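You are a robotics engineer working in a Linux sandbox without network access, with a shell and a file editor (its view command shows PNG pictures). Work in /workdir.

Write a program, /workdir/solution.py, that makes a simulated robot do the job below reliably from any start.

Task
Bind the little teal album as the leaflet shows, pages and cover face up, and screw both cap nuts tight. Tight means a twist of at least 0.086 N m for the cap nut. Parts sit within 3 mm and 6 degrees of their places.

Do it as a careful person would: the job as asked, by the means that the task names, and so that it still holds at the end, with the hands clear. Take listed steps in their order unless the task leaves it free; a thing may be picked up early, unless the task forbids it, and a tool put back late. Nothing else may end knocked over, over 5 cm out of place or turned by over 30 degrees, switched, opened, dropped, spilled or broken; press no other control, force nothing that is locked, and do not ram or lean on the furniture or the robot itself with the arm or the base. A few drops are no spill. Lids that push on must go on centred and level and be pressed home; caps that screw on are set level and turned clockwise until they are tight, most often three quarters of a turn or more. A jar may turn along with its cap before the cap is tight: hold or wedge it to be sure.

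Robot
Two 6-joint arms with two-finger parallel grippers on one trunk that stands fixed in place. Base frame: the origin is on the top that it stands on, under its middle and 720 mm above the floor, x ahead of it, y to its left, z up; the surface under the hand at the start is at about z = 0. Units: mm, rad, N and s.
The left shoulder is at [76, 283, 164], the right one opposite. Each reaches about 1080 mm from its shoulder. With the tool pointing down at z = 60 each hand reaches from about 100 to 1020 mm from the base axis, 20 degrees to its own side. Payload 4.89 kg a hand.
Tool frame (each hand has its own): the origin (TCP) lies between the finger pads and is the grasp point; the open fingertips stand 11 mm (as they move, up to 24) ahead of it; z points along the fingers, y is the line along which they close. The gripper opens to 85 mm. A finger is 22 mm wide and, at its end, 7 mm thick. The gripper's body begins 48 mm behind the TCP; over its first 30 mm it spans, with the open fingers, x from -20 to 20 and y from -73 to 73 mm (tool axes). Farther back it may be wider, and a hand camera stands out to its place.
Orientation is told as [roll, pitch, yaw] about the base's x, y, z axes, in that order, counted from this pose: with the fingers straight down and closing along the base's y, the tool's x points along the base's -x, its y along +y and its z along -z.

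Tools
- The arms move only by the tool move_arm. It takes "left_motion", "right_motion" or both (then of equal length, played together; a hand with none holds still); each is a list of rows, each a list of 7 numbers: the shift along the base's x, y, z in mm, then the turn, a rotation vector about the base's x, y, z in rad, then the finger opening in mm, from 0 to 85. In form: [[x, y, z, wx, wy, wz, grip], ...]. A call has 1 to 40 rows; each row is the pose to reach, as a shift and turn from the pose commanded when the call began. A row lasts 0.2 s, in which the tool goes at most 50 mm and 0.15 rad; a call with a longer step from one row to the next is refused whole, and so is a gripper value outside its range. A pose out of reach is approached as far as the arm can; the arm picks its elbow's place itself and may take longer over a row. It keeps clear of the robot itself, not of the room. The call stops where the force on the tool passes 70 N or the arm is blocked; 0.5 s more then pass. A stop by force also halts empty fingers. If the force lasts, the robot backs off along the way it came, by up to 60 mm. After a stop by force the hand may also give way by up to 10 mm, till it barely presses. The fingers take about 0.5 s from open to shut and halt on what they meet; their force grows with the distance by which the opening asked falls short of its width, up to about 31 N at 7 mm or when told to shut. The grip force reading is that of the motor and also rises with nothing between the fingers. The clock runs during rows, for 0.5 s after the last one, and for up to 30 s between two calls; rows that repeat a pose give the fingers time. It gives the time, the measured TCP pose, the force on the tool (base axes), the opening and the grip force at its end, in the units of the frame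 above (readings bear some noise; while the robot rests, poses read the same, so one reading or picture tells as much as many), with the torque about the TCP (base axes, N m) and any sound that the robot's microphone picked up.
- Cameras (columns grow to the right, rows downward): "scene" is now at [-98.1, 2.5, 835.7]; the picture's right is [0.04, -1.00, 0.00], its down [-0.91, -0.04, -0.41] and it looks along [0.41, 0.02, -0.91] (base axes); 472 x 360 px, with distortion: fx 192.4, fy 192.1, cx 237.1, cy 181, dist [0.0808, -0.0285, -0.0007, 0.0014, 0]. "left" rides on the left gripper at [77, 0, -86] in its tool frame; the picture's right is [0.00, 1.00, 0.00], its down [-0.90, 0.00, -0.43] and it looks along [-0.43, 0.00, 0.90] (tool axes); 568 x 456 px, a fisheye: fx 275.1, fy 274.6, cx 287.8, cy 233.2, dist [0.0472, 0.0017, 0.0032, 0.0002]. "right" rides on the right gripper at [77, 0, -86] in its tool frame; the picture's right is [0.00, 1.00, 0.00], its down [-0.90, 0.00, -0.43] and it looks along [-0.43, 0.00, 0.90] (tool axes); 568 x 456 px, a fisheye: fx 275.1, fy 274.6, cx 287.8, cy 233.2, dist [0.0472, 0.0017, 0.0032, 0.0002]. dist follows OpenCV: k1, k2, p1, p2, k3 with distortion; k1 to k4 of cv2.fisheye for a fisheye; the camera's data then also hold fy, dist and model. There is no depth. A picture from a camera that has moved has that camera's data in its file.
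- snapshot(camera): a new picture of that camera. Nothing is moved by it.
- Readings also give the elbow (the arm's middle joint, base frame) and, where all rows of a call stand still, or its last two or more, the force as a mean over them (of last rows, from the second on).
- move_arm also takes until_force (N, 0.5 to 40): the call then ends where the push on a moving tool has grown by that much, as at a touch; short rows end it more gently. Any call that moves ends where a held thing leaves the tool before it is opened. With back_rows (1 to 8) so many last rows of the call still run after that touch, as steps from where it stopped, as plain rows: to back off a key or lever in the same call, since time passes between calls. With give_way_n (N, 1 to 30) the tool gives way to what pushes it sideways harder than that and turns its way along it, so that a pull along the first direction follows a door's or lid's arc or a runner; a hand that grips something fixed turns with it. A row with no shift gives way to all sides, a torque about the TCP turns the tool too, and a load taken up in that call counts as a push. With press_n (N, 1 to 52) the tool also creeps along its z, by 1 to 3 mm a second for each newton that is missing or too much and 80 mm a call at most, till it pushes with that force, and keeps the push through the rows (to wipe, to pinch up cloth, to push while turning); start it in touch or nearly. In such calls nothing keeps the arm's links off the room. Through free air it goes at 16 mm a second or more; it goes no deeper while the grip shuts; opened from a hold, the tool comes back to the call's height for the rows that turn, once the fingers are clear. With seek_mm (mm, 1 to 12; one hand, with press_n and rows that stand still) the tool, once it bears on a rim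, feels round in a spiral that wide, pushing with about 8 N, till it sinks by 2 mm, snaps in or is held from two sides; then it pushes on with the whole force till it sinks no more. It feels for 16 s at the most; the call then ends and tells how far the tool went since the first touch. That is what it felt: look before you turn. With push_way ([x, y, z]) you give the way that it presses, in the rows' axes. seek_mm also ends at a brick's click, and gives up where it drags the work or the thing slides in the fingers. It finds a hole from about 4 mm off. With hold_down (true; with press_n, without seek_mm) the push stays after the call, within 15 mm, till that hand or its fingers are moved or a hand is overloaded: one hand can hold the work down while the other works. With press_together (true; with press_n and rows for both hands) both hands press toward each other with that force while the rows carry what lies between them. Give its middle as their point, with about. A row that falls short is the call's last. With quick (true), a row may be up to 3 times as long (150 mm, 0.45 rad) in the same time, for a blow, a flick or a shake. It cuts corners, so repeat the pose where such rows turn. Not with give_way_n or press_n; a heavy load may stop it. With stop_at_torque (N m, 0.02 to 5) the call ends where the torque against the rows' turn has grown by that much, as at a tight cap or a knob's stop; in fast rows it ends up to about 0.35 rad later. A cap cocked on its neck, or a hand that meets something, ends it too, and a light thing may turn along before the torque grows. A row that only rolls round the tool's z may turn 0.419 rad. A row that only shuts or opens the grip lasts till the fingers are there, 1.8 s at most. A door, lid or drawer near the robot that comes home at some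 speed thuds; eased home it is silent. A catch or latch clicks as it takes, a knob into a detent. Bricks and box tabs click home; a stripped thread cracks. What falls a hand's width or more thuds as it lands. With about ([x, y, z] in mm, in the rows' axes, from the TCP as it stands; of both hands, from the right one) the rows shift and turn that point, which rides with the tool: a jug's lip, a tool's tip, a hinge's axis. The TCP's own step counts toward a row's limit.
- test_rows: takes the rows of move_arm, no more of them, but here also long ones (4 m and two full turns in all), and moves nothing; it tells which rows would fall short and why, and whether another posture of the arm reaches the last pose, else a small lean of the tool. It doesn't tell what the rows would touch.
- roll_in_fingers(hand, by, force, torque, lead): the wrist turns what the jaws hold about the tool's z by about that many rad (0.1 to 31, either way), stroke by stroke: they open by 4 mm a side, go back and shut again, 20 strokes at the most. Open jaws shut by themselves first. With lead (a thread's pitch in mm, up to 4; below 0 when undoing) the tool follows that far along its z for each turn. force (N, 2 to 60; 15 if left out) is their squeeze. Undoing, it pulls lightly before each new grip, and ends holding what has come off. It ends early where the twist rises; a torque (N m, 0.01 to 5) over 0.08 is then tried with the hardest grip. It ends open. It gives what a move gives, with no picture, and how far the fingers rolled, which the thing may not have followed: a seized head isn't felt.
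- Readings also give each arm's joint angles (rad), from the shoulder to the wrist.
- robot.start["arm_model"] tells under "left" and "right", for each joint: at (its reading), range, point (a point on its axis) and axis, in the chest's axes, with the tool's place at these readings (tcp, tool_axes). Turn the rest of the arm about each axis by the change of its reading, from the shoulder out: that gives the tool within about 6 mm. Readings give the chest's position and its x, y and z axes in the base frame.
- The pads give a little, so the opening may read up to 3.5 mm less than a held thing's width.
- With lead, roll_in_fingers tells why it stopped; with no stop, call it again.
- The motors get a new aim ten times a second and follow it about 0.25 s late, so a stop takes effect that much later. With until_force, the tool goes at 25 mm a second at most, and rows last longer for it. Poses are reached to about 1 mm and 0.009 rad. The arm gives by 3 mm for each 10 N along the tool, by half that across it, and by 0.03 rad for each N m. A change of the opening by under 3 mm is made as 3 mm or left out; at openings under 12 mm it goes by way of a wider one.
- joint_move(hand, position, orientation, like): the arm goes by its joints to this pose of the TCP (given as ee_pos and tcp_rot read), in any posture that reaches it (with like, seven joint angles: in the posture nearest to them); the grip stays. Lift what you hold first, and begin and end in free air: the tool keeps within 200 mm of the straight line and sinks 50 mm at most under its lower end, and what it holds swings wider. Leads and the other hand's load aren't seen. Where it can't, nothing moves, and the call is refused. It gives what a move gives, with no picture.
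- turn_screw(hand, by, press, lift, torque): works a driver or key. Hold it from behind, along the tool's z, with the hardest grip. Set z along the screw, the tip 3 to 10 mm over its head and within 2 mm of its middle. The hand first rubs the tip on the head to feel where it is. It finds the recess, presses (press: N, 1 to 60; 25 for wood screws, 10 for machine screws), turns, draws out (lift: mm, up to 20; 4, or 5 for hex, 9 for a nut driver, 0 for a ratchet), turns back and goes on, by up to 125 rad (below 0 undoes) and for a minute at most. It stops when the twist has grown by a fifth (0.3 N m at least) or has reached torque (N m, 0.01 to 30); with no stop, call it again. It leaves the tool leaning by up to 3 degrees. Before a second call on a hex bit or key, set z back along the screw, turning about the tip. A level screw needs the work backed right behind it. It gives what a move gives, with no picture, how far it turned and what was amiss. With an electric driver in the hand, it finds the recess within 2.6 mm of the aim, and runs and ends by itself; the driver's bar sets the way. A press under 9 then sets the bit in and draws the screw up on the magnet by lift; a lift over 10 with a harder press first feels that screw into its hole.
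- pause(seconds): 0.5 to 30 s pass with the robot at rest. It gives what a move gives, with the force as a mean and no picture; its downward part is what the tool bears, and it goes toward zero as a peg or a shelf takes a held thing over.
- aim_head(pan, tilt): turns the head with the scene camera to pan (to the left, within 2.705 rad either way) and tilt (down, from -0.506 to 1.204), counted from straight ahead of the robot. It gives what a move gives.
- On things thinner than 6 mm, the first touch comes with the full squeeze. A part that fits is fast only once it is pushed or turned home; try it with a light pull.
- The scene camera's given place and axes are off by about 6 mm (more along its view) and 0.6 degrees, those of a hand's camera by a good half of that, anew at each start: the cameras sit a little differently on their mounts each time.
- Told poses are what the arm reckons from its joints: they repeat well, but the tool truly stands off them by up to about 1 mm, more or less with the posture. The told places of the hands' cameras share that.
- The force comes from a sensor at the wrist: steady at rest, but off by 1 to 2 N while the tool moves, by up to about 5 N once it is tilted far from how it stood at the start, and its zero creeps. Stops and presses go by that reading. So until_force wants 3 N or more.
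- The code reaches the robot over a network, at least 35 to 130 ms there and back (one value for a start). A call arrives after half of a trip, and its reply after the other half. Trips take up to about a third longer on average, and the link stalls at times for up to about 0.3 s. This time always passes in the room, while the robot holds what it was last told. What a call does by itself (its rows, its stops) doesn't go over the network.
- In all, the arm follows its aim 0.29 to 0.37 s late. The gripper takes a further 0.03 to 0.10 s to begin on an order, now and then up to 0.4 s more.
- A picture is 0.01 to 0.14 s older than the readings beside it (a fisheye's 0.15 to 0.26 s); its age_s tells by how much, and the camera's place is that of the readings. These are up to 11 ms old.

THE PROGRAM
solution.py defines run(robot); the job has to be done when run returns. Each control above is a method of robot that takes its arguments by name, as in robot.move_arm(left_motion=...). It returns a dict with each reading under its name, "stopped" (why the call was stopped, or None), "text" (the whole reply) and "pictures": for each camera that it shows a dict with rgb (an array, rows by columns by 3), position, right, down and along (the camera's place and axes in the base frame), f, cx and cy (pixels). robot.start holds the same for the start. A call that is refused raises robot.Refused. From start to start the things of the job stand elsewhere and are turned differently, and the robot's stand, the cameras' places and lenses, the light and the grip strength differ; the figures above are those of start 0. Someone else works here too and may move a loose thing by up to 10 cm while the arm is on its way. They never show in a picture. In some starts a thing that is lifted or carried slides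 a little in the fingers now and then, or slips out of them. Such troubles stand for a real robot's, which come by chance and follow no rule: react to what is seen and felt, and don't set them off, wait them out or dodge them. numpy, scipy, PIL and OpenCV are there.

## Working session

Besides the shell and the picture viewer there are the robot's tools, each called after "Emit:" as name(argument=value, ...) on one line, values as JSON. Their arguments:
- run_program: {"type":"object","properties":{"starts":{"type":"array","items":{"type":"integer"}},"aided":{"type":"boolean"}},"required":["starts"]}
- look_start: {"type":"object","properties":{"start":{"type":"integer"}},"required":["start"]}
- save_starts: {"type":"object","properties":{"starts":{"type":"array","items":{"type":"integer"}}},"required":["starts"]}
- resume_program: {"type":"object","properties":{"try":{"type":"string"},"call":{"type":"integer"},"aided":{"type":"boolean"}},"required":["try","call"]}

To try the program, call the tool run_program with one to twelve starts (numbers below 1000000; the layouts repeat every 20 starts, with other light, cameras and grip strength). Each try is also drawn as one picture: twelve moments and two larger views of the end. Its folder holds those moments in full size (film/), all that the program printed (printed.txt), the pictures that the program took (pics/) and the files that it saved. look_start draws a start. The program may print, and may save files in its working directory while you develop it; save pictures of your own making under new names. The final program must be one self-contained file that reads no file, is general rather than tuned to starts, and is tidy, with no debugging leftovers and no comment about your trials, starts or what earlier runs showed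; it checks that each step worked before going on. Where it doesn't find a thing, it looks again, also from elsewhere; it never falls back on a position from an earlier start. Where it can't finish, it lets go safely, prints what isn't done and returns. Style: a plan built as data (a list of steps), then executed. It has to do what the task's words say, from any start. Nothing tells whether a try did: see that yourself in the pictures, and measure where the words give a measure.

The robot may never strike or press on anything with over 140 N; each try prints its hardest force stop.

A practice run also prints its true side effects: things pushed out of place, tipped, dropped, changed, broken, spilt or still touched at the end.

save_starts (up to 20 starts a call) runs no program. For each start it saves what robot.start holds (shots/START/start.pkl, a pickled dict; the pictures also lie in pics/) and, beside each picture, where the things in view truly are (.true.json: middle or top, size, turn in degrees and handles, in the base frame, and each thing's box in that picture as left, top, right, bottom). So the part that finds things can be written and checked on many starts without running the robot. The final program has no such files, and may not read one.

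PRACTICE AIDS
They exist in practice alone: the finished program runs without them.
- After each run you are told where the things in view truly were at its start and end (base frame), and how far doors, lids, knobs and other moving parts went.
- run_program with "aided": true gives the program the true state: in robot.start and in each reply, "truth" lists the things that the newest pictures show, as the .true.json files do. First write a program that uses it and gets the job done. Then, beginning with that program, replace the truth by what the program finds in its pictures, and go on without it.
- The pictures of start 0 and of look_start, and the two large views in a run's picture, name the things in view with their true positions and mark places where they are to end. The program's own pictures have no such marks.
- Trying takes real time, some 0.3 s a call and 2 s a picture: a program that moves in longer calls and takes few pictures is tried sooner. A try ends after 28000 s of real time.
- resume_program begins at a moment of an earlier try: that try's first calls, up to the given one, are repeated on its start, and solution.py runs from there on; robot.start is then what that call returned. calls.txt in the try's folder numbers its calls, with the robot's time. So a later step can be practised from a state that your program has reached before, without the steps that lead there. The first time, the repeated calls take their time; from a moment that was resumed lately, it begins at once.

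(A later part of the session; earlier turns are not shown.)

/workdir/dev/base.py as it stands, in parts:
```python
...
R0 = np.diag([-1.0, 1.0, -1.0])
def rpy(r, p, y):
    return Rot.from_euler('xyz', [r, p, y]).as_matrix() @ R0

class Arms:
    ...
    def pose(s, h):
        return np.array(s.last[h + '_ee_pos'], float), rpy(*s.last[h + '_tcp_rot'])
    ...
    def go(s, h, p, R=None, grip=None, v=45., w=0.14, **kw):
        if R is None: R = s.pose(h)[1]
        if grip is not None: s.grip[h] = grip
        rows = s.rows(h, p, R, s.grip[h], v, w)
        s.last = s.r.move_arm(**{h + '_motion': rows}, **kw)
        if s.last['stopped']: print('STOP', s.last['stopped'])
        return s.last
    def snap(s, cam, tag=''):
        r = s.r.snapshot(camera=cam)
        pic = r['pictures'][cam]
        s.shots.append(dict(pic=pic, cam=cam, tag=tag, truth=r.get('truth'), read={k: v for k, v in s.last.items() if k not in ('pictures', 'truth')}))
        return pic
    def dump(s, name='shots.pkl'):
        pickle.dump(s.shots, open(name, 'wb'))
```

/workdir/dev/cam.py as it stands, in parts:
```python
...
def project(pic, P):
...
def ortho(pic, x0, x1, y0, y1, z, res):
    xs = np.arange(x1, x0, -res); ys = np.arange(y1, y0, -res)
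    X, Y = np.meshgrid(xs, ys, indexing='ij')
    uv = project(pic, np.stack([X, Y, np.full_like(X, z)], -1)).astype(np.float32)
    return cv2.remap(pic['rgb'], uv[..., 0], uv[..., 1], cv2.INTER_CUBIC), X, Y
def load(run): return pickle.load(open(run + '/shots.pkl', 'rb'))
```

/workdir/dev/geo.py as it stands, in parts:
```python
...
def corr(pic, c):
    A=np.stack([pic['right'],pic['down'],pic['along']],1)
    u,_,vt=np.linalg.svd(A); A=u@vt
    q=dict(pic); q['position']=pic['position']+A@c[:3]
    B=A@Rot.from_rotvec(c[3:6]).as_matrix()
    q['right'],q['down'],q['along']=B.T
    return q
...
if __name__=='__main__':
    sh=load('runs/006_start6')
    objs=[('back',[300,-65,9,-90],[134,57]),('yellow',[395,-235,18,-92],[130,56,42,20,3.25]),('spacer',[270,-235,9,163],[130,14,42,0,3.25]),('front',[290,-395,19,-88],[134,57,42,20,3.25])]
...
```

```bash
cd /workdir; cat > dev/e4.py <<'E'
def run(robot):
    A = Arms(robot)
    log = open('log.txt', 'w')
    for h in ('left', 'right'):
        p, R = A.pose(h)
        r = A.go(h, [p[0], p[1], 360], R0)
    A.go('left', [380, 480, 360], R0)
    A.go('right', [340, -150, 360], R0)
    h = 'right'
    def look(tag, p, R, both=False):
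        A.go(h, p, R)
        if both: A.snap(h, 'early')
        A.last = robot.pause(seconds=0.6); A.snap(h, tag)
    for nm, (x, y) in dict(back=(300, -65), yellow=(390, -235), spacer=(270, -235), front=(290, -395)).items():
        for z in (130, 55):
            for yaw in (-1.57, -0.5, 0.5, 1.57):
                look(nm, [x, y, z], rpy(0, 0, yaw), nm == 'yellow' and z == 55)
        look(nm, [x, y, 70], rpy(0, -0.4, 0))
        look(nm, [x, y, 70], rpy(0, 0.4, 0))
        look(nm, [x, y, 70], rpy(0.4, 0, 0))
        look(nm, [x, y, 70], rpy(-0.4, 0, 0))
    A.go(h, [300, -65, 80], rpy(0, 0, 1.57))
    def show(t):
        print(t, A.last[h + '_ee_pos'], A.last[h + '_tcp_rot'], A.last[h + '_force'], file=log)
    show('start')
    for d in [(0,0,0,0,0,0)]*2 + [(0.3,0,0,0,0,0)]*5 + [(-0.3,0,0,0,0,0)]*5 + [(0,0.3,0,0,0,0)]*5 + [(0,0,-0.3,0,0,0)]*4 + [(0,0,-10,0,0,0)]*2 + [(0,0,10,0,0,0)]*2 + [(0,0,0,0,0,0.003)]*4+ [(0,0,0,0.003,0,0)]*4+ [(0,0,0,-0.003,0,0)]*4:
        A.last = robot.move_arm(right_motion=[[*d, 85]]); show(d)
    A.last = robot.pause(seconds=2); show('pause')
    A.dump(); log.close()
E
cat dev/base.py dev/e4.py > solution.py
```

```text
(no output)
```

Emit:
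run_program(starts=[6])

```text
start 6: the program ran to its end; ended at 222 s after 191 calls; force stops 0; side effects: none; picture: runs/007_start6/film.png
truly, at the start (base frame, mm): yellow album page middle [395.0, -235.0, 19.0], turned -92.0 degrees; spacer strip middle [404.0, 357.0, 13.0], turned -97.0 degrees; pink album page middle [464.0, 214.0, 11.0], turned -178.0 degrees; spacer strip middle [270.0, -235.0, 8.0], turned 163.0 degrees; cream album page middle [375.0, 98.0, 17.0], turned 101.0 degrees; front cover middle [290.0, -395.0, 18.0], turned -88.0 degrees; cap nut middle [291.0, 115.0, 12.0], turned 30.0 degrees; cap nut middle [395.0, -371.0, 12.0], turned -81.0 degrees; iron heat dial middle [820.0, 45.0, 238.0], turned to 0.0 degrees (shut 0.0, open 270.0); iron middle [820.0, 60.0, 235.0], turned -90.0 degrees; album leaflet middle [570.0, -65.0, 133.0], turned -90.0 degrees; quilt square middle [818.0, -382.0, 160.0], its own corners [[973.0, -210.0, 160.0], [669.0, -228.0, 163.0], [674.0, -534.0, 161.0], [977.0, -518.0, 167.0]], 100% lying open; ironing board middle [820.0, -350.0, -281.0], turned -90.0 degrees; album project board middle [340.0, -65.0, 8.0], turned -90.0 degrees
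truly, at the end (base frame, mm): yellow album page middle [395.0, -235.0, 19.0], turned -92.0 degrees; spacer strip middle [404.0, 357.0, 13.0], turned -97.0 degrees; pink album page middle [464.0, 214.0, 11.0], turned -178.0 degrees; spacer strip middle [270.0, -235.0, 8.0], turned 163.0 degrees; cream album page middle [375.0, 98.0, 17.0], turned 101.0 degrees; front cover middle [290.0, -395.0, 18.0], turned -88.0 degrees; cap nut middle [291.0, 115.0, 12.0], turned 30.0 degrees; back cover middle [300.0, -65.0, 20.0], turned -90.0 degrees; album project board middle [340.0, -65.0, 8.0], turned -90.0 degrees; album leaflet middle [570.0, -65.0, 133.0], turned -90.0 degrees
truly, parts that move: iron heat dial turns from 0 (shut) to 270 (open) degrees: 0 at the start, 0 to 0 on the way, 0 at the end
```

```bash
cd /workdir; cat runs/007_start6/log.txt; sed -i "s/006_start6/007_start6/" dev/geo.py; python3 dev/geo.py; python3 - <<'E'
import sys; sys.path.insert(0,'dev')
from cam import *
sh=load('runs/007_start6')
for i,a in enumerate(sh):
    if a['tag']=='early':
        p,q=a['pic'],sh[i+1]['pic']
        g=lambda p:cv2.cvtColor(p['rgb'],cv2.COLOR_RGB2GRAY)
        pts=cv2.goodFeaturesToTrack(g(p)[:260],40,0.05,10)
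        n,st,_=cv2.calcOpticalFlowPyrLK(g(p),g(q),pts,None)
        print(p['age_s'],p['position']-q['position'],np.median(np.linalg.norm(n-pts,axis=2)))
E
```

```text
start [300.0, -65.3, 80.3] [-0.003, 0.002, 1.569] [-0.4, -0.6, 0.4]
(0, 0, 0, 0, 0, 0) [300.3, -65.5, 80.3] [-0.004, -0.002, 1.569] [0.0, -0.9, -0.1]
(0, 0, 0, 0, 0, 0) [300.3, -65.5, 80.3] [-0.004, -0.002, 1.569] [-0.4, -0.8, 0.3]
(0.3, 0, 0, 0, 0, 0) [300.3, -65.5, 80.3] [-0.004, -0.002, 1.569] [-0.3, -0.9, 0.2]
(0.3, 0, 0, 0, 0, 0) [300.3, -65.5, 80.3] [-0.004, -0.002, 1.569] [-0.5, -0.7, 0.0]
(0.3, 0, 0, 0, 0, 0) [301.2, -65.4, 80.0] [-0.004, -0.002, 1.569] [-0.3, -0.8, 0.1]
(0.3, 0, 0, 0, 0, 0) [301.2, -65.4, 80.0] [-0.004, -0.002, 1.569] [0.0, -0.4, 0.5]
(0.3, 0, 0, 0, 0, 0) [301.2, -65.4, 80.0] [-0.004, -0.002, 1.569] [-0.4, -0.9, 0.2]
(-0.3, 0, 0, 0, 0, 0) [301.2, -65.4, 80.0] [-0.004, -0.002, 1.569] [-0.1, -0.5, -0.2]
(-0.3, 0, 0, 0, 0, 0) [301.2, -65.4, 80.0] [-0.004, -0.002, 1.569] [0.0, -1.0, 0.3]
(-0.3, 0, 0, 0, 0, 0) [301.2, -65.4, 80.0] [-0.004, -0.002, 1.569] [-0.2, -0.6, 0.0]
(-0.3, 0, 0, 0, 0, 0) [299.9, -65.5, 80.0] [-0.004, -0.002, 1.569] [-0.1, -0.4, 0.3]
(-0.3, 0, 0, 0, 0, 0) [300.0, -65.5, 80.1] [-0.004, -0.002, 1.569] [0.0, -0.7, -0.1]
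(0, 0.3, 0, 0, 0, 0) [300.1, -64.6, 80.0] [-0.004, -0.002, 1.569] [0.0, -0.8, 0.2]
(0, 0.3, 0, 0, 0, 0) [300.1, -64.7, 79.9] [-0.004, -0.002, 1.569] [-0.1, -0.6, 0.0]
(0, 0.3, 0, 0, 0, 0) [300.1, -64.7, 79.9] [-0.004, -0.002, 1.569] [0.1, -0.5, 0.2]
(0, 0.3, 0, 0, 0, 0) [300.1, -64.7, 79.9] [-0.004, -0.002, 1.569] [0.0, -0.8, -0.1]
(0, 0.3, 0, 0, 0, 0) [300.6, -63.4, 80.1] [-0.004, -0.002, 1.569] [0.0, -0.5, -0.2]
(0, 0, -0.3, 0, 0, 0) [300.6, -63.5, 80.1] [-0.004, -0.002, 1.569] [-0.2, -0.3, 0.2]
(0, 0, -0.3, 0, 0, 0) [300.3, -63.6, 78.9] [-0.004, -0.002, 1.569] [-0.2, -0.3, 0.3]
(0, 0, -0.3, 0, 0, 0) [300.3, -63.6, 79.0] [-0.004, -0.002, 1.569] [0.1, -0.2, 0.2]
(0, 0, -0.3, 0, 0, 0) [300.3, -63.6, 79.0] [-0.004, -0.002, 1.569] [-0.1, -0.7, 0.4]
(0, 0, -10, 0, 0, 0) [300.2, -63.7, 68.7] [-0.002, -0.002, 1.569] [0.1, -0.5, 0.4]
(0, 0, -10, 0, 0, 0) [300.3, -63.5, 58.8] [-0.004, -0.002, 1.569] [0.0, -0.1, 0.3]
(0, 0, 10, 0, 0, 0) [300.0, -63.7, 68.5] [-0.004, -0.002, 1.569] [0.2, -0.1, 0.3]
(0, 0, 10, 0, 0, 0) [299.9, -63.8, 78.9] [-0.004, -0.002, 1.569] [-0.1, -0.8, 0.0]
(0, 0, 0, 0, 0, 0.003) [299.8, -63.8, 78.7] [-0.003, -0.002, 1.578] [-0.2, -0.2, -0.7]
(0, 0, 0, 0, 0, 0.003) [299.8, -63.8, 78.7] [-0.003, -0.002, 1.578] [0.2, -0.6, -0.1]
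(0, 0, 0, 0, 0, 0.003) [299.8, -63.8, 78.7] [-0.003, -0.002, 1.578] [0.2, -0.5, -0.4]
(0, 0, 0, 0, 0, 0.003) [299.8, -63.8, 78.7] [-0.003, -0.001, 1.586] [-0.2, -0.4, -0.4]
(0, 0, 0, 0.003, 0, 0) [299.8, -63.8, 78.7] [-0.003, -0.001, 1.586] [-0.2, -0.6, -0.3]
(0, 0, 0, 0.003, 0, 0) [299.8, -63.8, 78.7] [-0.003, -0.001, 1.586] [0.1, -0.4, -0.1]
(0, 0, 0, 0.003, 0, 0) [299.8, -63.9, 78.7] [-0.005, -0.01, 1.586] [0.0, 0.0, 0.3]
(0, 0, 0, 0.003, 0, 0) [299.8, -63.9, 78.7] [-0.003, -0.01, 1.586] [0.1, -0.3, 0.2]
(0, 0, 0, -0.003, 0, 0) [299.8, -63.9, 78.7] [-0.003, -0.01, 1.586] [0.0, -0.5, 0.2]
(0, 0, 0, -0.003, 0, 0) [299.8, -63.9, 78.7] [-0.003, -0.01, 1.586] [0.2, 0.0, -0.2]
(0, 0, 0, -0.003, 0, 0) [299.8, -63.8, 78.7] [-0.003, -0.002, 1.587] [0.0, -0.4, 0.0]
(0, 0, 0, -0.003, 0, 0) [299.8, -63.8, 78.7] [-0.003, -0.002, 1.587] [-0.1, 0.0, -0.2]
pause [299.8, -63.8, 78.7] [-0.003, -0.002, 1.587] [0.2, -0.2, 0.1]
[2.287 3.747 6.544] [-0.467  0.395 -0.331] 5.9429977764330635e-06
[[ 299.887  -65.635    8.568  -89.859    0.135    0.05   135.429   56.989    0.      -0.       0.   ]
 [ 394.776 -235.489   17.882  -91.849    0.43    -0.106  130.12    55.637   39.971   19.73     2.994]
 [ 269.875 -235.622    8.569  163.16     0.428    0.119  129.528   14.026   39.983    0.008    3.077]
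 [ 289.552 -395.393   18.696  -87.883    0.054   -0.113  133.944   57.024   40.014   20.124    3.11 ]]
[(0, 0.54), (1, 0.64), (2, 0.66), (3, 0.6), (4, 0.63), (5, 0.4), (6, 0.49), (7, 0.45), (8, 0.65), (9, 0.35), (10, 0.27), (11, 0.54), (12, 0.13), (13, 0.11), (14, 0.11), (15, 0.16), (17, 0.19), (19, 0.07), (21, 0.17), (23, 0.18), (24, 0.16), (25, 0.23), (26, 0.12), (27, 0.18), (28, 0.11), (29, 0.1), (30, 0.31), (31, 0.11), (32, 0.25), (33, 0.13), (34, 0.27), (35, 0.19), (36, 0.23), (37, 0.06), (38, 0.23), (39, 0.1), (40, 0.25), (41, 0.16), (42, 0.23), (43, 0.14), (44, 0.18), (45, 0.16), (46, 0.09), (47, 0.23), (48, 0.23), (49, 0.19), (50, 0.22), (51, 0.17)]
0.171 [0.2 0.  0. ] 0.586041
0.166 [-0.1 -0.1  0. ] 0.5848037
0.164 [ 0.1 -0.2  0. ] 0.27603978
0.166 [ 0.1  0.  -0.1] 0.34280944
```

```bash
cd /workdir; cat > dev/e5.py <<'E'
def run(robot):
    A = Arms(robot)
    h = 'right'
    rec = []
    cmd = [A.pose(h)[0], A.pose(h)[1]]
    def to(tag, p, R=None, **kw):
        R = cmd[1] if R is None else R
        d = np.asarray(p, float) - cmd[0]; rv = Rot.from_matrix(R @ cmd[1].T).as_rotvec()
        n = int(max(1, np.ceil(np.linalg.norm(d) / 45), np.ceil(np.linalg.norm(rv) / .14)))
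        rows = [[*map(float, d * k / n), *map(float, rv * k / n), 85.] for k in range(1, n + 1)]
        A.last = robot.move_arm(right_motion=rows + [rows[-1]] * 2, **kw)
        cmd[:] = np.asarray(p, float), R
        rec.append((tag, cmd[0], cmd[1], *A.pose(h)))
    to('a', cmd[0] * [1, 1, 0] + [0, 0, 360])
    to('a', [340, -150, 360]); to('a', [320, -65, 80], rpy(0, 0, 1.0))
    for k in list(range(0, 24)) + list(range(24, -1, -1)): to('x', [320 + k * 0.15, -65, 80])
    rng = np.random.default_rng(0)
    for k in range(40): to('r', np.array([320, -65, 80]) + rng.uniform(-3, 3, 3))
    for k in range(30): to('R', np.array([320, -65, 80]) + rng.uniform(-30, 30, 3), rpy(*(rng.uniform(-.05, .05, 3) + [0, 0, 1.57])))
    to('a', [320, -65, 80], rpy(0, 0, 1.57))
    for k in range(20): to('u', np.array([320, -65, 80]) + rng.uniform(-3, 3, 3), until_force=8)
    pickle.dump(rec, open('rec.pkl', 'wb'))
E
cat dev/base.py dev/e5.py > solution.py
```

```text
(no output)
```

Emit:
run_program(starts=[6], aided=true)

```text
start 6: the program ran to its end; ended at 189 s after 143 calls; force stops 0; side effects: none; picture: runs/008_start6/film.png
truly, at the start (base frame, mm): yellow album page middle [395.0, -235.0, 19.0], turned -92.0 degrees; spacer strip middle [404.0, 357.0, 13.0], turned -97.0 degrees; pink album page middle [464.0, 214.0, 11.0], turned -178.0 degrees; spacer strip middle [270.0, -235.0, 8.0], turned 163.0 degrees; cream album page middle [375.0, 98.0, 17.0], turned 101.0 degrees; front cover middle [290.0, -395.0, 18.0], turned -88.0 degrees; cap nut middle [291.0, 115.0, 12.0], turned 30.0 degrees; cap nut middle [395.0, -371.0, 12.0], turned -81.0 degrees; iron heat dial middle [820.0, 45.0, 238.0], turned to 0.0 degrees (shut 0.0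, open 270.0); iron middle [820.0, 60.0, 235.0], turned -90.0 degrees; album leaflet middle [570.0, -65.0, 133.0], turned -90.0 degrees; quilt square middle [818.0, -382.0, 160.0], its own corners [[973.0, -210.0, 160.0], [669.0, -228.0, 163.0], [674.0, -534.0, 161.0], [977.0, -518.0, 167.0]], 100% lying open; ironing board middle [820.0, -350.0, -281.0], turned -90.0 degrees; album project board middle [340.0, -65.0, 8.0], turned -90.0 degrees
truly, at the end (base frame, mm): yellow album page middle [395.0, -235.0, 19.0], turned -92.0 degrees; spacer strip middle [404.0, 357.0, 13.0], turned -97.0 degrees; pink album page middle [464.0, 214.0, 11.0], turned -178.0 degrees; spacer strip middle [270.0, -235.0, 8.0], turned 163.0 degrees; cream album page middle [375.0, 98.0, 17.0], turned 101.0 degrees; front cover middle [290.0, -395.0, 18.0], turned -88.0 degrees; cap nut middle [291.0, 115.0, 12.0], turned 30.0 degrees; back cover middle [300.0, -65.0, 20.0], turned -90.0 degrees; album project board middle [340.0, -65.0, 8.0], turned -90.0 degrees; album leaflet middle [570.0, -65.0, 133.0], turned -90.0 degrees; iron heat dial middle [820.0, 45.0, 238.0], turned to 0.0 degrees (shut 0.0, open 270.0); iron middle [820.0, 60.0, 235.0], turned -90.0 degrees
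truly, parts that move: iron heat dial turns from 0 (shut) to 270 (open) degrees: 0 at the start, 0 to 0 on the way, 0 at the end
```

```bash
cd /workdir; python3 - <<'E'
import pickle, numpy as np
from scipy.spatial.transform import Rotation as Rot
rec=pickle.load(open('runs/008_start6/rec.pkl','rb'))
print(' '.join(f'{r[1][0]-320:.2f}>{r[3][0]-320:.1f},{r[3][1]+65:.1f}' for r in rec if r[0]=='x'))
np.set_printoptions(precision=2,suppress=True)
for t in 'rRu':
    C=np.array([r[1] for r in rec if r[0]==t]); M=np.array([r[3] for r in rec if r[0]==t])
    W=np.array([Rot.from_matrix(r[4]@r[2].T).as_rotvec() for r in rec if r[0]==t])*1000
    print(t,'mean',(M-C).mean(0),'sd',(M-C).std(0),'max',np.abs(M-C-(M-C).mean(0)).max(0),'rot',W.mean(0),W.std(0))
    st=np.arange(0.7,1.6,0.001)
    for a in range(3):
        z=np.abs(np.exp(2j*np.pi*M[:,a][None]/st[:,None]).mean(1)); print('  axis',a,'lattice',round(st[z.argmax()],3),round(z.max(),2), 'at1', round(z[300],2), round(np.angle(np.exp(2j*np.pi*M[:,a]).mean())/2/np.pi,2))
print(rec[0][1],rec[0][3])
E
```

```text
0.00>-0.2,0.1 0.15>-0.3,0.1 0.30>-0.2,0.1 0.45>-0.3,0.1 0.60>0.9,0.0 0.75>0.8,0.0 0.90>0.8,0.0 1.05>0.8,0.0 1.20>0.8,0.0 1.35>0.8,0.0 1.50>0.8,0.0 1.65>0.8,0.0 1.80>1.8,1.1 1.95>1.8,1.1 2.10>1.8,1.1 2.25>1.8,1.1 2.40>1.8,1.1 2.55>1.8,1.1 2.70>1.8,1.1 2.85>2.8,0.6 3.00>2.8,0.7 3.15>2.8,0.7 3.30>2.8,0.7 3.45>2.8,0.7 3.60>2.8,0.7 3.45>2.7,0.7 3.30>2.8,0.7 3.15>2.8,0.7 3.00>2.8,0.7 2.85>2.8,0.7 2.70>2.8,0.7 2.55>2.7,0.7 2.40>1.9,0.8 2.25>1.9,0.8 2.10>1.9,0.8 1.95>1.9,0.8 1.80>1.9,0.8 1.65>1.9,0.8 1.50>1.9,0.8 1.35>0.6,0.1 1.20>0.6,0.1 1.05>0.6,0.1 0.90>0.6,0.1 0.75>0.6,0.1 0.60>0.6,0.1 0.45>0.6,0.1 0.30>-0.2,0.2 0.15>-0.2,0.2 0.00>-0.2,0.2
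r mean [-0.35  0.42  0.22] sd [0.33 0.31 0.29] max [0.65 0.68 0.62] rot [-0.24 -2.22 -2.  ] [0. 0. 0.]
  axis 0 lattice 0.886 0.27 at1 0.07 -0.33
  axis 1 lattice 0.752 0.23 at1 0.04 0.42
  axis 2 lattice 0.719 0.36 at1 0.13 -0.35
R mean [-0.72  0.45  0.37] sd [0.29 0.23 0.27] max [0.56 0.53 0.56] rot [-0.77 -0.36 -0.25] [2.28 2.   2.21]
  axis 0 lattice 0.858 0.47 at1 0.3 -0.16
  axis 1 lattice 0.918 0.34 at1 0.13 -0.06
  axis 2 lattice 0.955 0.5 at1 0.13 0.24
u mean [-0.62  0.28  0.15] sd [0.2  0.27 0.28] max [0.37 0.47 0.67] rot [-2.  -1.5  1. ] [0.   0.87 0.  ]
  axis 0 lattice 0.796 0.33 at1 0.06 0.4
  axis 1 lattice 1.378 0.46 at1 0.2 0.02
  axis 2 lattice 1.025 0.7 at1 0.68 0.43
[ 564.2 -237.7  360. ] [ 564.2 -237.2  360. ]
```

```bash
cd /workdir; python3 - <<'E'
import pickle, numpy as np, cv2
rec=pickle.load(open('runs/008_start6/rec.pkl','rb'))
ims=[]
for t in 'ru':
  for ax in ((0,1),(0,2)):
    C=np.array([r[1] for r in rec if r[0]==t])-[320,-65,80]; M=np.array([r[3] for r in rec if r[0]==t])-[320,-65,80]
    im=np.full((400,400,3),255,np.uint8)
    for c,m in zip(C,M):
        a=tuple(int(200+50*v) for v in c[list(ax)]); b=tuple(int(200+50*v) for v in m[list(ax)])
        cv2.line(im,a,b,(200,200,200),1); cv2.circle(im,b,3,(0,0,255),-1)
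    ims.append(im)
cv2.imwrite('pics/q.png',np.hstack(ims))
for t in 'ruR':
  M=np.array([r[3] for r in rec if r[0]==t])
  k=np.arange(-1.5,1.5,0.005 if t=='R' else 0.01); KX,KY=np.meshgrid(k,k[k>=0])
  z=np.abs(np.exp(2j*np.pi*(KX[...,None]*M[:,0]+KY[...,None]*M[:,1])).mean(-1)); z[np.hypot(KX,KY)<0.4]=0
  for _ in range(3):
    i=np.unravel_index(z.argmax(),z.shape); print(t,round(KX[i],3),round(KY[i],3),round(z[i],2)); z[np.hypot(KX-KX[i],KY-KY[i])<0.25]=0
E
```

```text
r -0.46 1.3 0.47
r -0.26 0.97 0.42
r 0.12 0.93 0.41
u 1.02 0.9 0.57
u -0.71 1.36 0.56
u -0.79 0.69 0.54
R 0.94 0.685 0.59
R -0.335 0.515 0.58
R -0.09 0.885 0.56
```

View /workdir/pics/q.png

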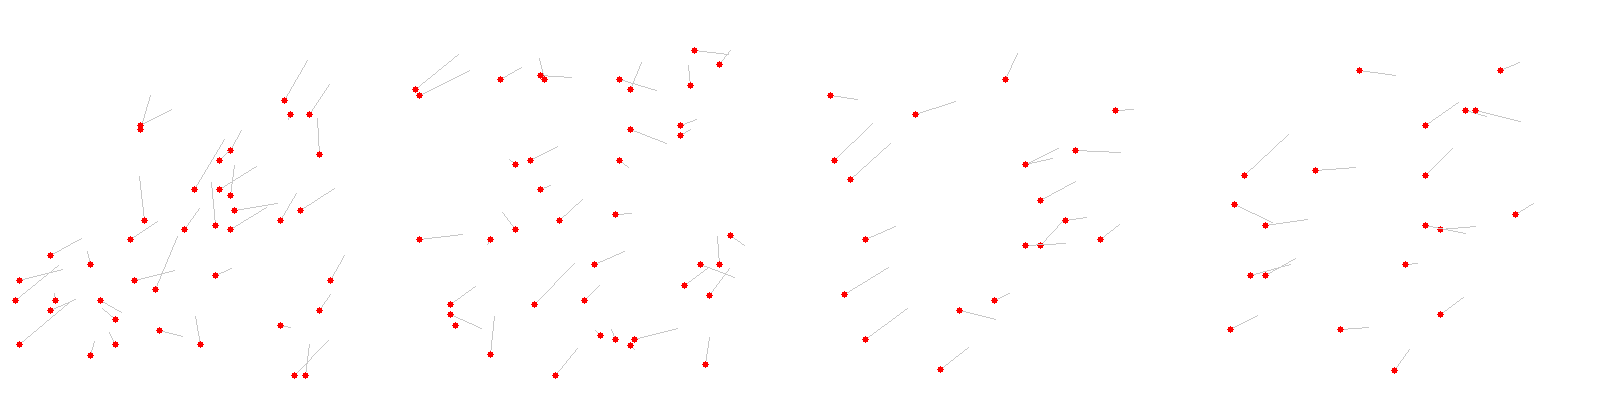

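```bash
cd /workdir; python3 - <<'E'
import sys; sys.path.insert(0,'dev')
from geo import *
sh=load('runs/007_start6'); c=np.load('dev/cal6.npy')
R0=np.diag([-1.,1,-1])
m=[]
for a in sh:
    R=Rot.from_euler('xyz',a['read']['right_tcp_rot']).as_matrix()@R0
    m.append(np.r_[R.T@(a['pic']['position']-a['read']['right_ee_pos']),R.T@a['pic']['along'],R.T@a['pic']['right']])
print(np.mean(m,0).round(4),np.std(m,0).round(4))
ims=[ortho(corr(sh[i]['pic'],c),255,345,-150,20,8.6,0.2)[0][...,::-1] for i in (0,3,4,6)]
cv2.imwrite('pics/c1.png',np.vstack([np.hstack(ims[:2]),np.hstack(ims[2:])]))
E
```

```text
[ 7.70426e+01 -7.30000e-02 -8.60540e+01 -4.30700e-01 -5.00000e-04
  9.02500e-01  1.00000e-04  1.00000e+00  7.00000e-04] [0.248  0.3216 0.1771 0.0009 0.0008 0.0004 0.0007 0.     0.0008]
```

View /workdir/pics/c1.png

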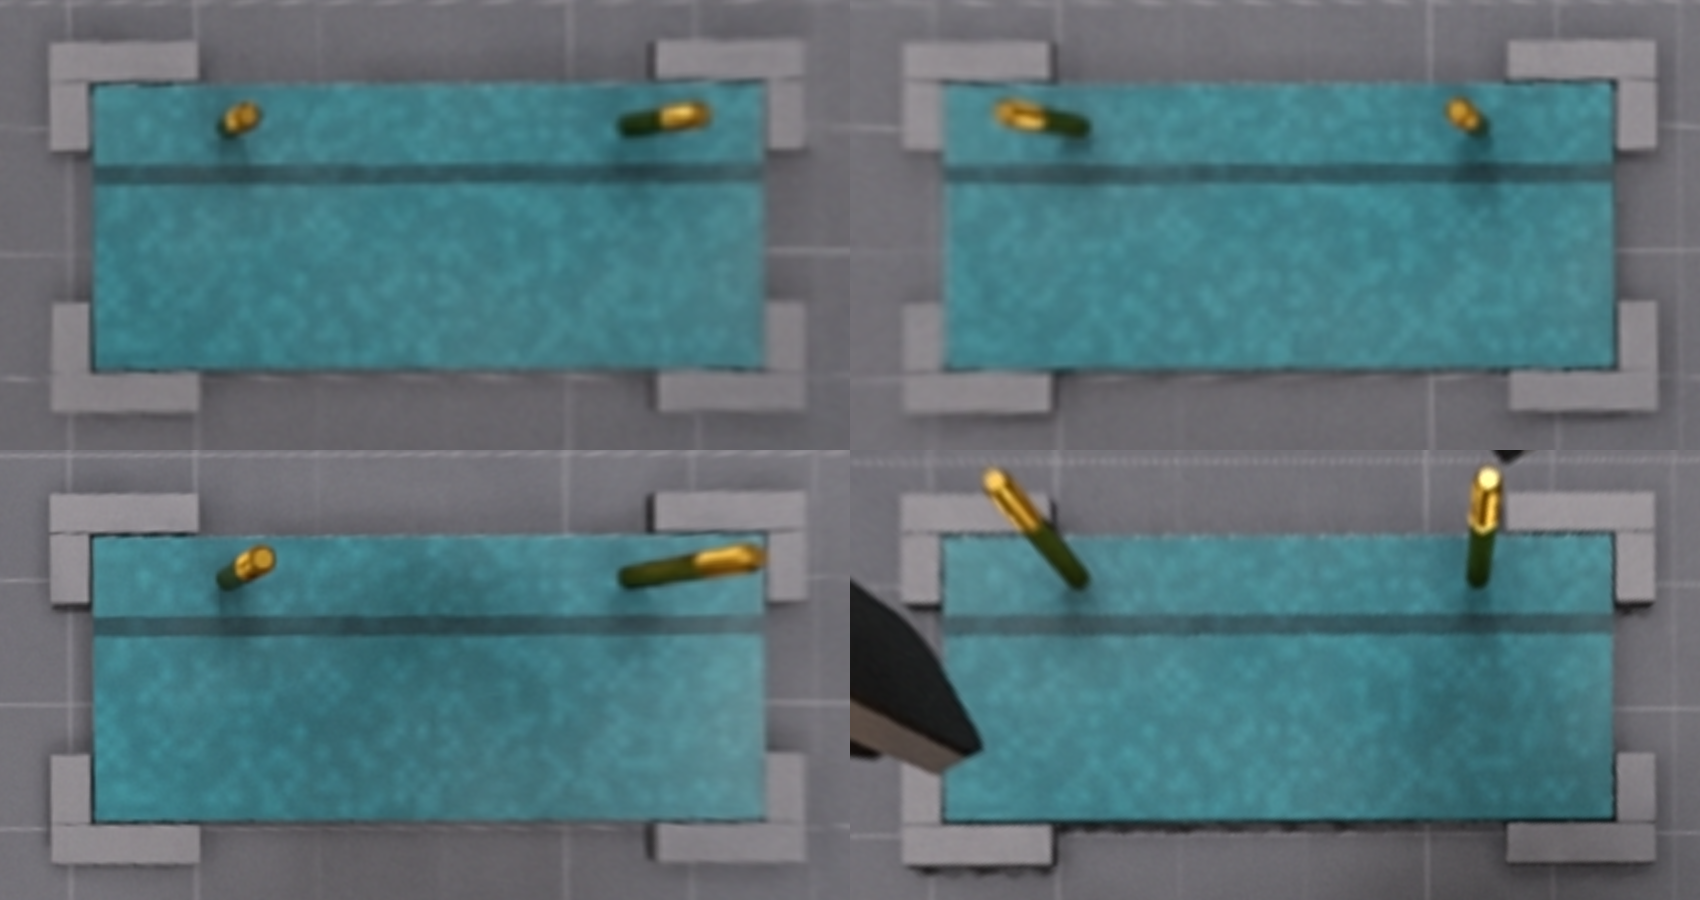

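```bash
cd /workdir; python3 - <<'E'
import sys; sys.path.insert(0,'dev')
from geo import *
sh=load('runs/007_start6')
R0=np.diag([-1.,1,-1]); np.set_printoptions(precision=2,suppress=True,linewidth=150)
al=np.array([-0.4307,0,0.9025]); M=np.stack([[0,1,0],np.cross(al,[0,1,0]),al],1)
T=[];E=[];W=[]
for a in sh:
    if a['tag']=='early': continue
    p=a['pic']; A=np.stack([p['right'],p['down'],p['along']],1); R=A@M.T
    t=p['position']-R@[77,0,-86]; T.append(t); E.append(a['read']['right_ee_pos'])
    Rr=Rot.from_euler('xyz',a['read']['right_tcp_rot']).as_matrix()@R0
    W.append(Rot.from_matrix(Rr@R.T).as_rotvec()*1000)
T=np.array(T);E=np.array(E)
print(np.hstack([T,E-T,W])[:26])
print('coh cam',np.abs(np.exp(2j*np.pi*T).mean(0)),'coh ee',np.abs(np.exp(2j*np.pi*E).mean(0)))
E
```

```text
[[ 300.1   -65.43  130.17    0.1     0.33    0.13    0.71    0.18   -0.32]
 [ 300.21  -65.34  130.09    0.09    0.34    0.11    1.33    0.01   -0.1 ]
 [ 299.73  -65.1   129.2     0.27    0.1     0.      0.8    -1.09   -0.43]
 [ 299.82  -65.11  130.      0.18    0.41    0.      2.09    0.69   -0.38]
 [ 299.93  -65.95   55.37    0.37    0.45   -0.27    1.09    0.91    0.22]
 [ 299.47  -64.84   55.06    0.03    0.14    0.04    1.4     0.9    -0.12]
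 [ 300.09  -64.71   54.95    0.21    0.31    0.25    0.9     0.42    0.1 ]
 [ 299.99  -65.53   54.96    0.11    0.33   -0.06    1.24    1.29    0.71]
 [ 299.39  -65.16   70.14    0.31    0.26   -0.24    1.08   -0.37    0.54]
 [ 299.73  -65.87   70.9    -0.13    0.27    0.2     1.34   -0.05   -0.3 ]
 [ 300.21  -65.56   68.97    0.29    0.36    0.03    0.42    0.87   -0.33]
 [ 299.65  -64.7    70.55    0.05   -0.1    -0.05    0.18    1.04    0.63]
 [ 389.36 -234.93  129.74    0.44    0.23   -0.04    0.98    0.08    0.11]
 [ 390.12 -234.99  129.69    0.08    0.29   -0.19   -0.54    0.69    1.5 ]
 [ 389.76 -235.5   130.07    0.34   -0.     -0.27    1.62   -0.31   -1.02]
 [ 389.38 -235.51  130.37    0.62    0.11   -0.17    0.02    1.15    0.1 ]
 [ 390.09 -235.03   55.61    0.41    0.43    0.39   -0.47    0.82   -0.04]
 [ 389.75 -234.78   54.23    0.25    0.08   -0.33    1.23    1.08    0.24]
 [ 389.56 -235.46   55.77    0.24    0.16   -0.07    1.53   -0.35   -0.89]
 [ 389.21 -235.29   54.8     0.39   -0.11    0.3     1.91    0.58    0.96]
 [ 389.76 -234.9    69.68    0.34    0.2    -0.08    1.15   -0.01   -1.1 ]
 [ 390.04 -235.81   70.23   -0.14    0.61   -0.13    1.8     1.2    -0.31]
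 [ 389.89 -235.09   70.14   -0.09    0.39   -0.04    1.91    0.26    0.05]
 [ 390.09 -235.2    69.74   -0.09    0.3     0.06    1.24    0.28    0.56]
 [ 270.72 -235.11  129.83    0.18    0.31    0.07    1.01    1.32   -0.57]
 [ 269.37 -235.42  129.83   -0.07    0.22   -0.13    1.41    0.48   -0.59]]
coh cam [0.01 0.09 0.03] coh ee [0.09 0.16 0.17]
```

```bash
cd /workdir; cat > dev/col.py <<'E'
import sys; sys.path.insert(0,'dev')
from cam import *
import collections
S=collections.defaultdict(list)
for s in range(20):
    for a in load(glob.glob(f'runs/00[45]_start{s}')[0]):
        if a['tag']!='survey': continue
        pic=a['pic']; cy=pic['position'][1]
        im,X,Y=ortho(pic,250,400,cy-120,cy+120,6,3)
        px=im.reshape(-1,3).astype(float); l=px.sum(1); board=np.median(px[l<np.percentile(l,60)],0)
        S['boardraw'].append(np.r_[np.log(board[0]/board[1]),np.log(board[2]/board[1]),np.log(board.mean())])
        def add(n,P):
            uv=project(pic,P)
            ok=(uv[:,0]>10)&(uv[:,0]<555)&(uv[:,1]>5)&(uv[:,1]<270)
            if ok.sum()<3: return
            c=np.median(pic['rgb'][uv[ok,1].round().astype(int),uv[ok,0].round().astype(int)],0)
            c=np.log((c+4)/(board+4)); S[n].append(np.r_[c[0]-c[1],c[2]-c[1],c.mean()])
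        for t in a['truth']:
            if 'size' not in t or abs(t['centre'][1]-cy)>130: continue
            c=np.array(t['centre'],float); y=np.radians(t['yaw']); ex=np.array([np.cos(y),np.sin(y),0]); ey=np.array([-np.sin(y),np.cos(y),0])
            u=np.linspace(-25,25,15)[:,None]
            if 'page' in t['name'] or 'cover' in t['name']: add(t['name'],c+u*ex+20*ey-[0,0,10*('back' in t['name'])])
            if 'spacer' in t['name']: add('spacer',c+u*ex)
            if 'nut' in t['name']: add('nut',c+[0,0,4]+np.random.uniform(-5,5,(30,3))*[1,1,0])
        b=[t for t in a['truth'] if 'board' in t['name'] and 'album' in t['name']]
        if b:
            bx=b[0]['centre'][0]; u=np.linspace(-60,60,15)[:,None]
            add('wood near',np.array([bx-135,cy,0])+u*[0,1,0])
            add('wood far' if abs(cy-b[0]['centre'][1])>280 else 'leaflet',np.array([bx+150,cy,0])+u*[0,1,0])
np.set_printoptions(precision=2,suppress=True,linewidth=170)
for k,v in S.items():
    v=np.array(v); print(k.ljust(18),len(v),*[np.percentile(v[:,i],[0,5,50,95,100]) for i in range(3)])
E
python3 dev/col.py
python3 - <<'E'
import sys; sys.path.insert(0,'dev')
from geo import *
sh=load('runs/007_start6'); c=np.load('dev/cal6.npy')
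def grid(i,x0,x1,y0,y1,z,res=0.3):
    im=ortho(corr(sh[i]['pic'],c),x0-.3,x1-.3,y0-.5,y1-.5,z,res)[0][...,::-1].copy()
    for x in range(x0,x1+1,10): cv2.line(im,(0,int((x1-x)/res)),(12,int((x1-x)/res)),(0,255,0),1); cv2.putText(im,str(x),(14,int((x1-x)/res)+4),0,0.35,(0,255,0))
    for y in range(y0,y1+1,10): cv2.line(im,(int((y1-y)/res),0),(int((y1-y)/res),12),(0,255,0),1); cv2.putText(im,str(-y),(int((y1-y)/res)-10,24),0,0.35,(0,255,0))
    return im
cv2.imwrite('pics/c1.png',np.hstack([grid(13,350,440,-480,-160,16,0.3),grid(14,350,440,-320,-150,21,0.3)]))
E
```

```text
boardraw           120 [-0.27 -0.19 -0.1  -0.01  0.02] [0.   0.02 0.07 0.13 0.13] [4.13 4.39 4.64 4.88 5.  ]
yellow album page  28 [0.05 0.18 0.22 0.29 0.3 ] [-1.01 -1.   -0.93 -0.66 -0.59] [0.31 0.33 0.41 0.46 0.48]
nut                65 [0.07 0.17 0.32 0.42 0.44] [-1.51 -1.44 -1.04 -0.27 -0.04] [-0.95 -0.58 -0.2   0.24  0.53]
back cover         40 [-0.68 -0.66 -0.61 -0.53 -0.15] [-0.    0.01  0.02  0.04  0.04] [-0.08 -0.08 -0.05 -0.02  0.01]
leaflet            57 [0.09 0.1  0.13 0.19 0.24] [-0.27 -0.25 -0.12 -0.1  -0.09] [0.08 0.21 0.43 0.58 0.63]
spacer             58 [0.12 0.19 0.25 0.33 0.35] [-0.4  -0.39 -0.32 -0.27 -0.08] [-0.28  0.03  0.29  0.38  0.43]
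front cover        24 [-0.68 -0.67 -0.56 -0.44 -0.24] [0.01 0.01 0.02 0.04 0.04] [-0.23 -0.17  0.    0.03  0.03]
wood far           11 [0.15 0.15 0.23 0.27 0.27] [-0.26 -0.26 -0.24 -0.22 -0.22] [0.49 0.49 0.53 0.62 0.62]
pink album page    29 [0.14 0.23 0.34 0.39 0.4 ] [-0.28  0.    0.05  0.07  0.07] [0.3  0.4  0.53 0.58 0.58]
cream album page   36 [0.05 0.07 0.11 0.17 0.19] [-0.23 -0.18 -0.16 -0.13 -0.08] [0.49 0.61 0.73 0.78 0.8 ]
wood near          91 [0.16 0.18 0.22 0.3  0.36] [-0.42 -0.39 -0.34 -0.29  0.02] [0.07 0.18 0.31 0.43 0.49]
```

View /workdir/pics/c1.png

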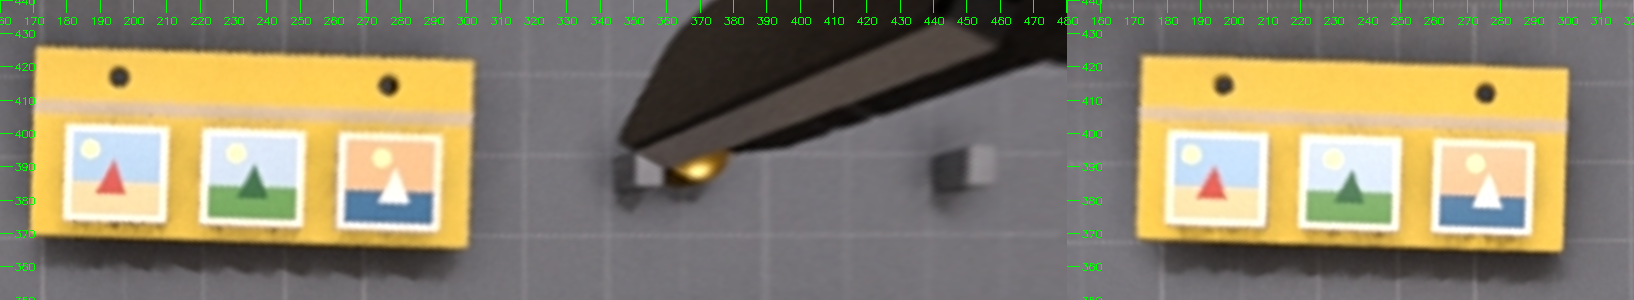

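```bash
cd /workdir; python3 - <<'E'
import pickle, numpy as np
from scipy.spatial.transform import Rotation as Rot
R0=np.diag([-1.,1,-1]); np.set_printoptions(precision=3,suppress=True,linewidth=170)
for s in range(0,20,2):
    d=pickle.load(open(f'shots/{s}/start.pkl','rb')); o=[]
    for h in('left','right'):
        p=d['pictures'][h]; R=Rot.from_euler('xyz',d[h+'_tcp_rot']).as_matrix()@R0
        o+=[*(R.T@(p['position']-d[h+'_ee_pos'])),*(R.T@p['along'])[:2],p['f'],p['age_s']]
    print(s,np.array(o),p['rgb'].shape)
E
cat > dev/e5.py <<'E'
def run(robot):
    A = Arms(robot)
    h = 'right'
    rec = []
    cmd = [A.pose(h)[0], A.pose(h)[1]]
    def to(tag, p, R=None, **kw):
        R = cmd[1] if R is None else R
        d = np.asarray(p, float) - cmd[0]; rv = Rot.from_matrix(R @ cmd[1].T).as_rotvec()
        n = int(max(1, np.ceil(np.linalg.norm(d) / 45), np.ceil(np.linalg.norm(rv) / .14)))
        rows = [[*map(float, d * k / n), *map(float, rv * k / n), 85.] for k in range(1, n + 1)]
        A.last = robot.move_arm(right_motion=rows + [rows[-1]] * 3, **kw)
        cmd[:] = np.asarray(p, float), R
        pic = robot.snapshot(camera=h)['pictures'][h]
        rec.append((tag, cmd[0], cmd[1], *A.pose(h), pic))
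    to('a', cmd[0] * [1, 1, 0] + [0, 0, 360])
    to('a', [340, -150, 360]); to('a', [300, -65, 60], rpy(0, 0, 1.57))
    for k in list(range(0, 14)) + list(range(14, -1, -1)): to('x', [300 + k * 0.2, -65, 60])
    rng = np.random.default_rng(0)
    for k in range(30): to('r', np.array([300, -65, 60]) + rng.uniform(-3, 3, 3))
    for k in range(12):
        to('z', [300, -65, 60 - 4 * (k % 2)])
    pickle.dump(rec, open('rec.pkl', 'wb'))
E
cat dev/base.py dev/e5.py > solution.py
```

```text
0 [ 76.9     0.986 -86.299  -0.432  -0.001 275.1     0.247  77.199  -0.354 -86.     -0.432   0.001 275.1     0.2  ] (456, 568, 3)
2 [ 77.728   0.016 -85.956  -0.429  -0.001 275.1     0.234  76.801  -0.374 -86.201  -0.428  -0.001 275.1     0.195] (456, 568, 3)
4 [ 76.5    -0.9   -86.     -0.43   -0.    275.1     0.177  76.2    -0.152 -86.1    -0.43    0.001 275.1     0.167] (456, 568, 3)
6 [ 76.972   0.8   -85.846  -0.432  -0.002 275.1     0.203  77.4     0.3   -86.1    -0.431  -0.001 275.1     0.184] (456, 568, 3)
8 [ 78.1    -0.1   -86.2    -0.43   -0.001 275.1     0.188  76.929  -0.457 -85.753  -0.43   -0.    275.1     0.197] (456, 568, 3)
10 [ 77.3    -0.5   -86.3    -0.43    0.001 275.1     0.208  77.      0.1   -85.9    -0.431   0.002 275.1     0.206] (456, 568, 3)
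12 [ 77.2    -0.5   -85.9    -0.431   0.001 275.1     0.174  76.599  -0.353 -86.4    -0.43    0.001 275.1     0.172] (456, 568, 3)
14 [ 77.1     0.7   -86.1    -0.43   -0.001 275.1     0.246  77.372  -0.1   -85.945  -0.431  -0.001 275.1     0.197] (456, 568, 3)
16 [ 76.772  -0.777 -86.047  -0.43   -0.001 275.1     0.257  76.4     0.1   -86.2    -0.429  -0.    275.1     0.196] (456, 568, 3)
18 [ 77.5     0.1   -86.1    -0.43   -0.002 275.1     0.237  76.899  -0.654 -85.9    -0.431  -0.001 275.1     0.174] (456, 568, 3)
```

Emit:
run_program(starts=[6], aided=true)

```text
start 6: the program ran to its end; ended at 116 s after 148 calls; force stops 0; side effects: none; picture: runs/009_start6/film.png
truly, at the start (base frame, mm): yellow album page middle [395.0, -235.0, 19.0], turned -92.0 degrees; spacer strip middle [404.0, 357.0, 13.0], turned -97.0 degrees; pink album page middle [464.0, 214.0, 11.0], turned -178.0 degrees; spacer strip middle [270.0, -235.0, 8.0], turned 163.0 degrees; cream album page middle [375.0, 98.0, 17.0], turned 101.0 degrees; front cover middle [290.0, -395.0, 18.0], turned -88.0 degrees; cap nut middle [291.0, 115.0, 12.0], turned 30.0 degrees; cap nut middle [395.0, -371.0, 12.0], turned -81.0 degrees; iron heat dial middle [820.0, 45.0, 238.0], turned to 0.0 degrees (shut 0.0, open 270.0); iron middle [820.0, 60.0, 235.0], turned -90.0 degrees; album leaflet middle [570.0, -65.0, 133.0], turned -90.0 degrees; quilt square middle [818.0, -382.0, 160.0], its own corners [[973.0, -210.0, 160.0], [669.0, -228.0, 163.0], [674.0, -534.0, 161.0], [977.0, -518.0, 167.0]], 100% lying open; ironing board middle [820.0, -350.0, -281.0], turned -90.0 degrees; album project board middle [340.0, -65.0, 8.0], turned -90.0 degrees
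truly, at the end (base frame, mm): yellow album page middle [395.0, -235.0, 19.0], turned -92.0 degrees; spacer strip middle [404.0, 357.0, 13.0], turned -97.0 degrees; pink album page middle [464.0, 214.0, 11.0], turned -178.0 degrees; spacer strip middle [270.0, -235.0, 8.0], turned 163.0 degrees; cream album page middle [375.0, 98.0, 17.0], turned 101.0 degrees; front cover middle [290.0, -395.0, 18.0], turned -88.0 degrees; cap nut middle [291.0, 115.0, 12.0], turned 30.0 degrees; back cover middle [300.0, -65.0, 20.0], turned -90.0 degrees; album project board middle [340.0, -65.0, 8.0], turned -90.0 degrees; album leaflet middle [570.0, -65.0, 133.0], turned -90.0 degrees; iron heat dial middle [820.0, 45.0, 238.0], turned to 0.0 degrees (shut 0.0, open 270.0); iron middle [820.0, 60.0, 235.0], turned -90.0 degrees
truly, parts that move: iron heat dial turns from 0 (shut) to 270 (open) degrees: 0 at the start, 0 to 0 on the way, 0 at the end
```

```bash
cd /workdir; python3 - <<'E'
import sys; sys.path.insert(0,'dev')
from geo import *
rec=pickle.load(open('runs/009_start6/rec.pkl','rb'))[2:]
np.set_printoptions(precision=2,suppress=True,linewidth=170)
al=np.array([-0.4307,0,0.9025]); M=np.stack([[0,1,0],np.cross(al,[0,1,0]),al],1)
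c=np.load('dev/cal6.npy')
def tcp(p):
    A=np.stack([p['right'],p['down'],p['along']],1); return p['position']-A@M.T@[77,0,-86]
def o(p): return ortho(corr(p,c),280,312,-110,-20,8.6,0.25)[0].astype(np.float32).sum(2)
ref=o(rec[0][5]); out=[]
for r in rec:
    w=np.eye(2,3,dtype=np.float32); _,w=cv2.findTransformECC(ref,o(r[5]),w,cv2.MOTION_TRANSLATION,(3,50,1e-6),None,3)
    out.append(np.r_[r[1],tcp(r[5]),r[3],-w[1,2]*.25,-w[0,2]*.25]-np.r_[[300,-65,60]*3,0,0])
out=np.array(out); tags=np.array([r[0] for r in rec])
print(' '.join(f'{a[0]:.1f}>{a[3]:.2f},{a[4]:.2f}' for a in out[tags=='x']))
print('z',out[tags=='z'][:,3:6].T)
r=out[tags=='r']
print('cam-cmd sd',(r[:,3:6]-r[:,:3]).std(0),'ee-cam sd',(r[:,6:9]-r[:,3:6]).std(0),'image shift sd under told camera',r[:,9:].std(0),'coh',np.abs(np.exp(2j*np.pi*r[:,3:6]).mean(0)))
E
```

```text
0.0>-0.44,0.27 0.2>-0.44,0.27 0.4>-0.45,0.27 0.6>-0.44,0.27 0.8>0.45,0.03 1.0>0.45,0.03 1.2>0.45,0.03 1.4>0.45,0.03 1.6>0.45,0.03 1.8>1.77,-0.18 2.0>1.77,-0.17 2.2>1.77,-0.17 2.4>1.77,-0.17 2.6>1.77,-0.17 2.8>2.55,0.61 2.6>2.55,0.61 2.4>2.55,0.61 2.2>1.52,0.57 2.0>1.52,0.57 1.8>1.52,0.57 1.6>1.52,0.57 1.4>1.52,0.57 1.2>0.75,0.82 1.0>0.75,0.82 0.8>0.75,0.82 0.6>0.75,0.82 0.4>0.75,0.92 0.2>-0.26,0.30 0.0>-0.26,0.30
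z [[-0.84 -0.95 -0.64 -0.77 -0.64 -0.62 -0.57 -0.62 -0.88 -0.74 -1.09 -0.61]
 [ 0.31  0.19  0.2   0.39  0.4   0.41  0.22  0.38  0.32  0.32  0.22  0.2 ]
 [-0.38 -3.5   0.12 -3.99  0.22 -3.88  0.13 -4.1   0.24 -3.76  0.14 -3.78]]
cam-cmd sd [0.3  0.23 0.28] ee-cam sd [0.16 0.16 0.14] image shift sd under told camera [0.09 0.14] coh [0.26 0.24 0.24]
```

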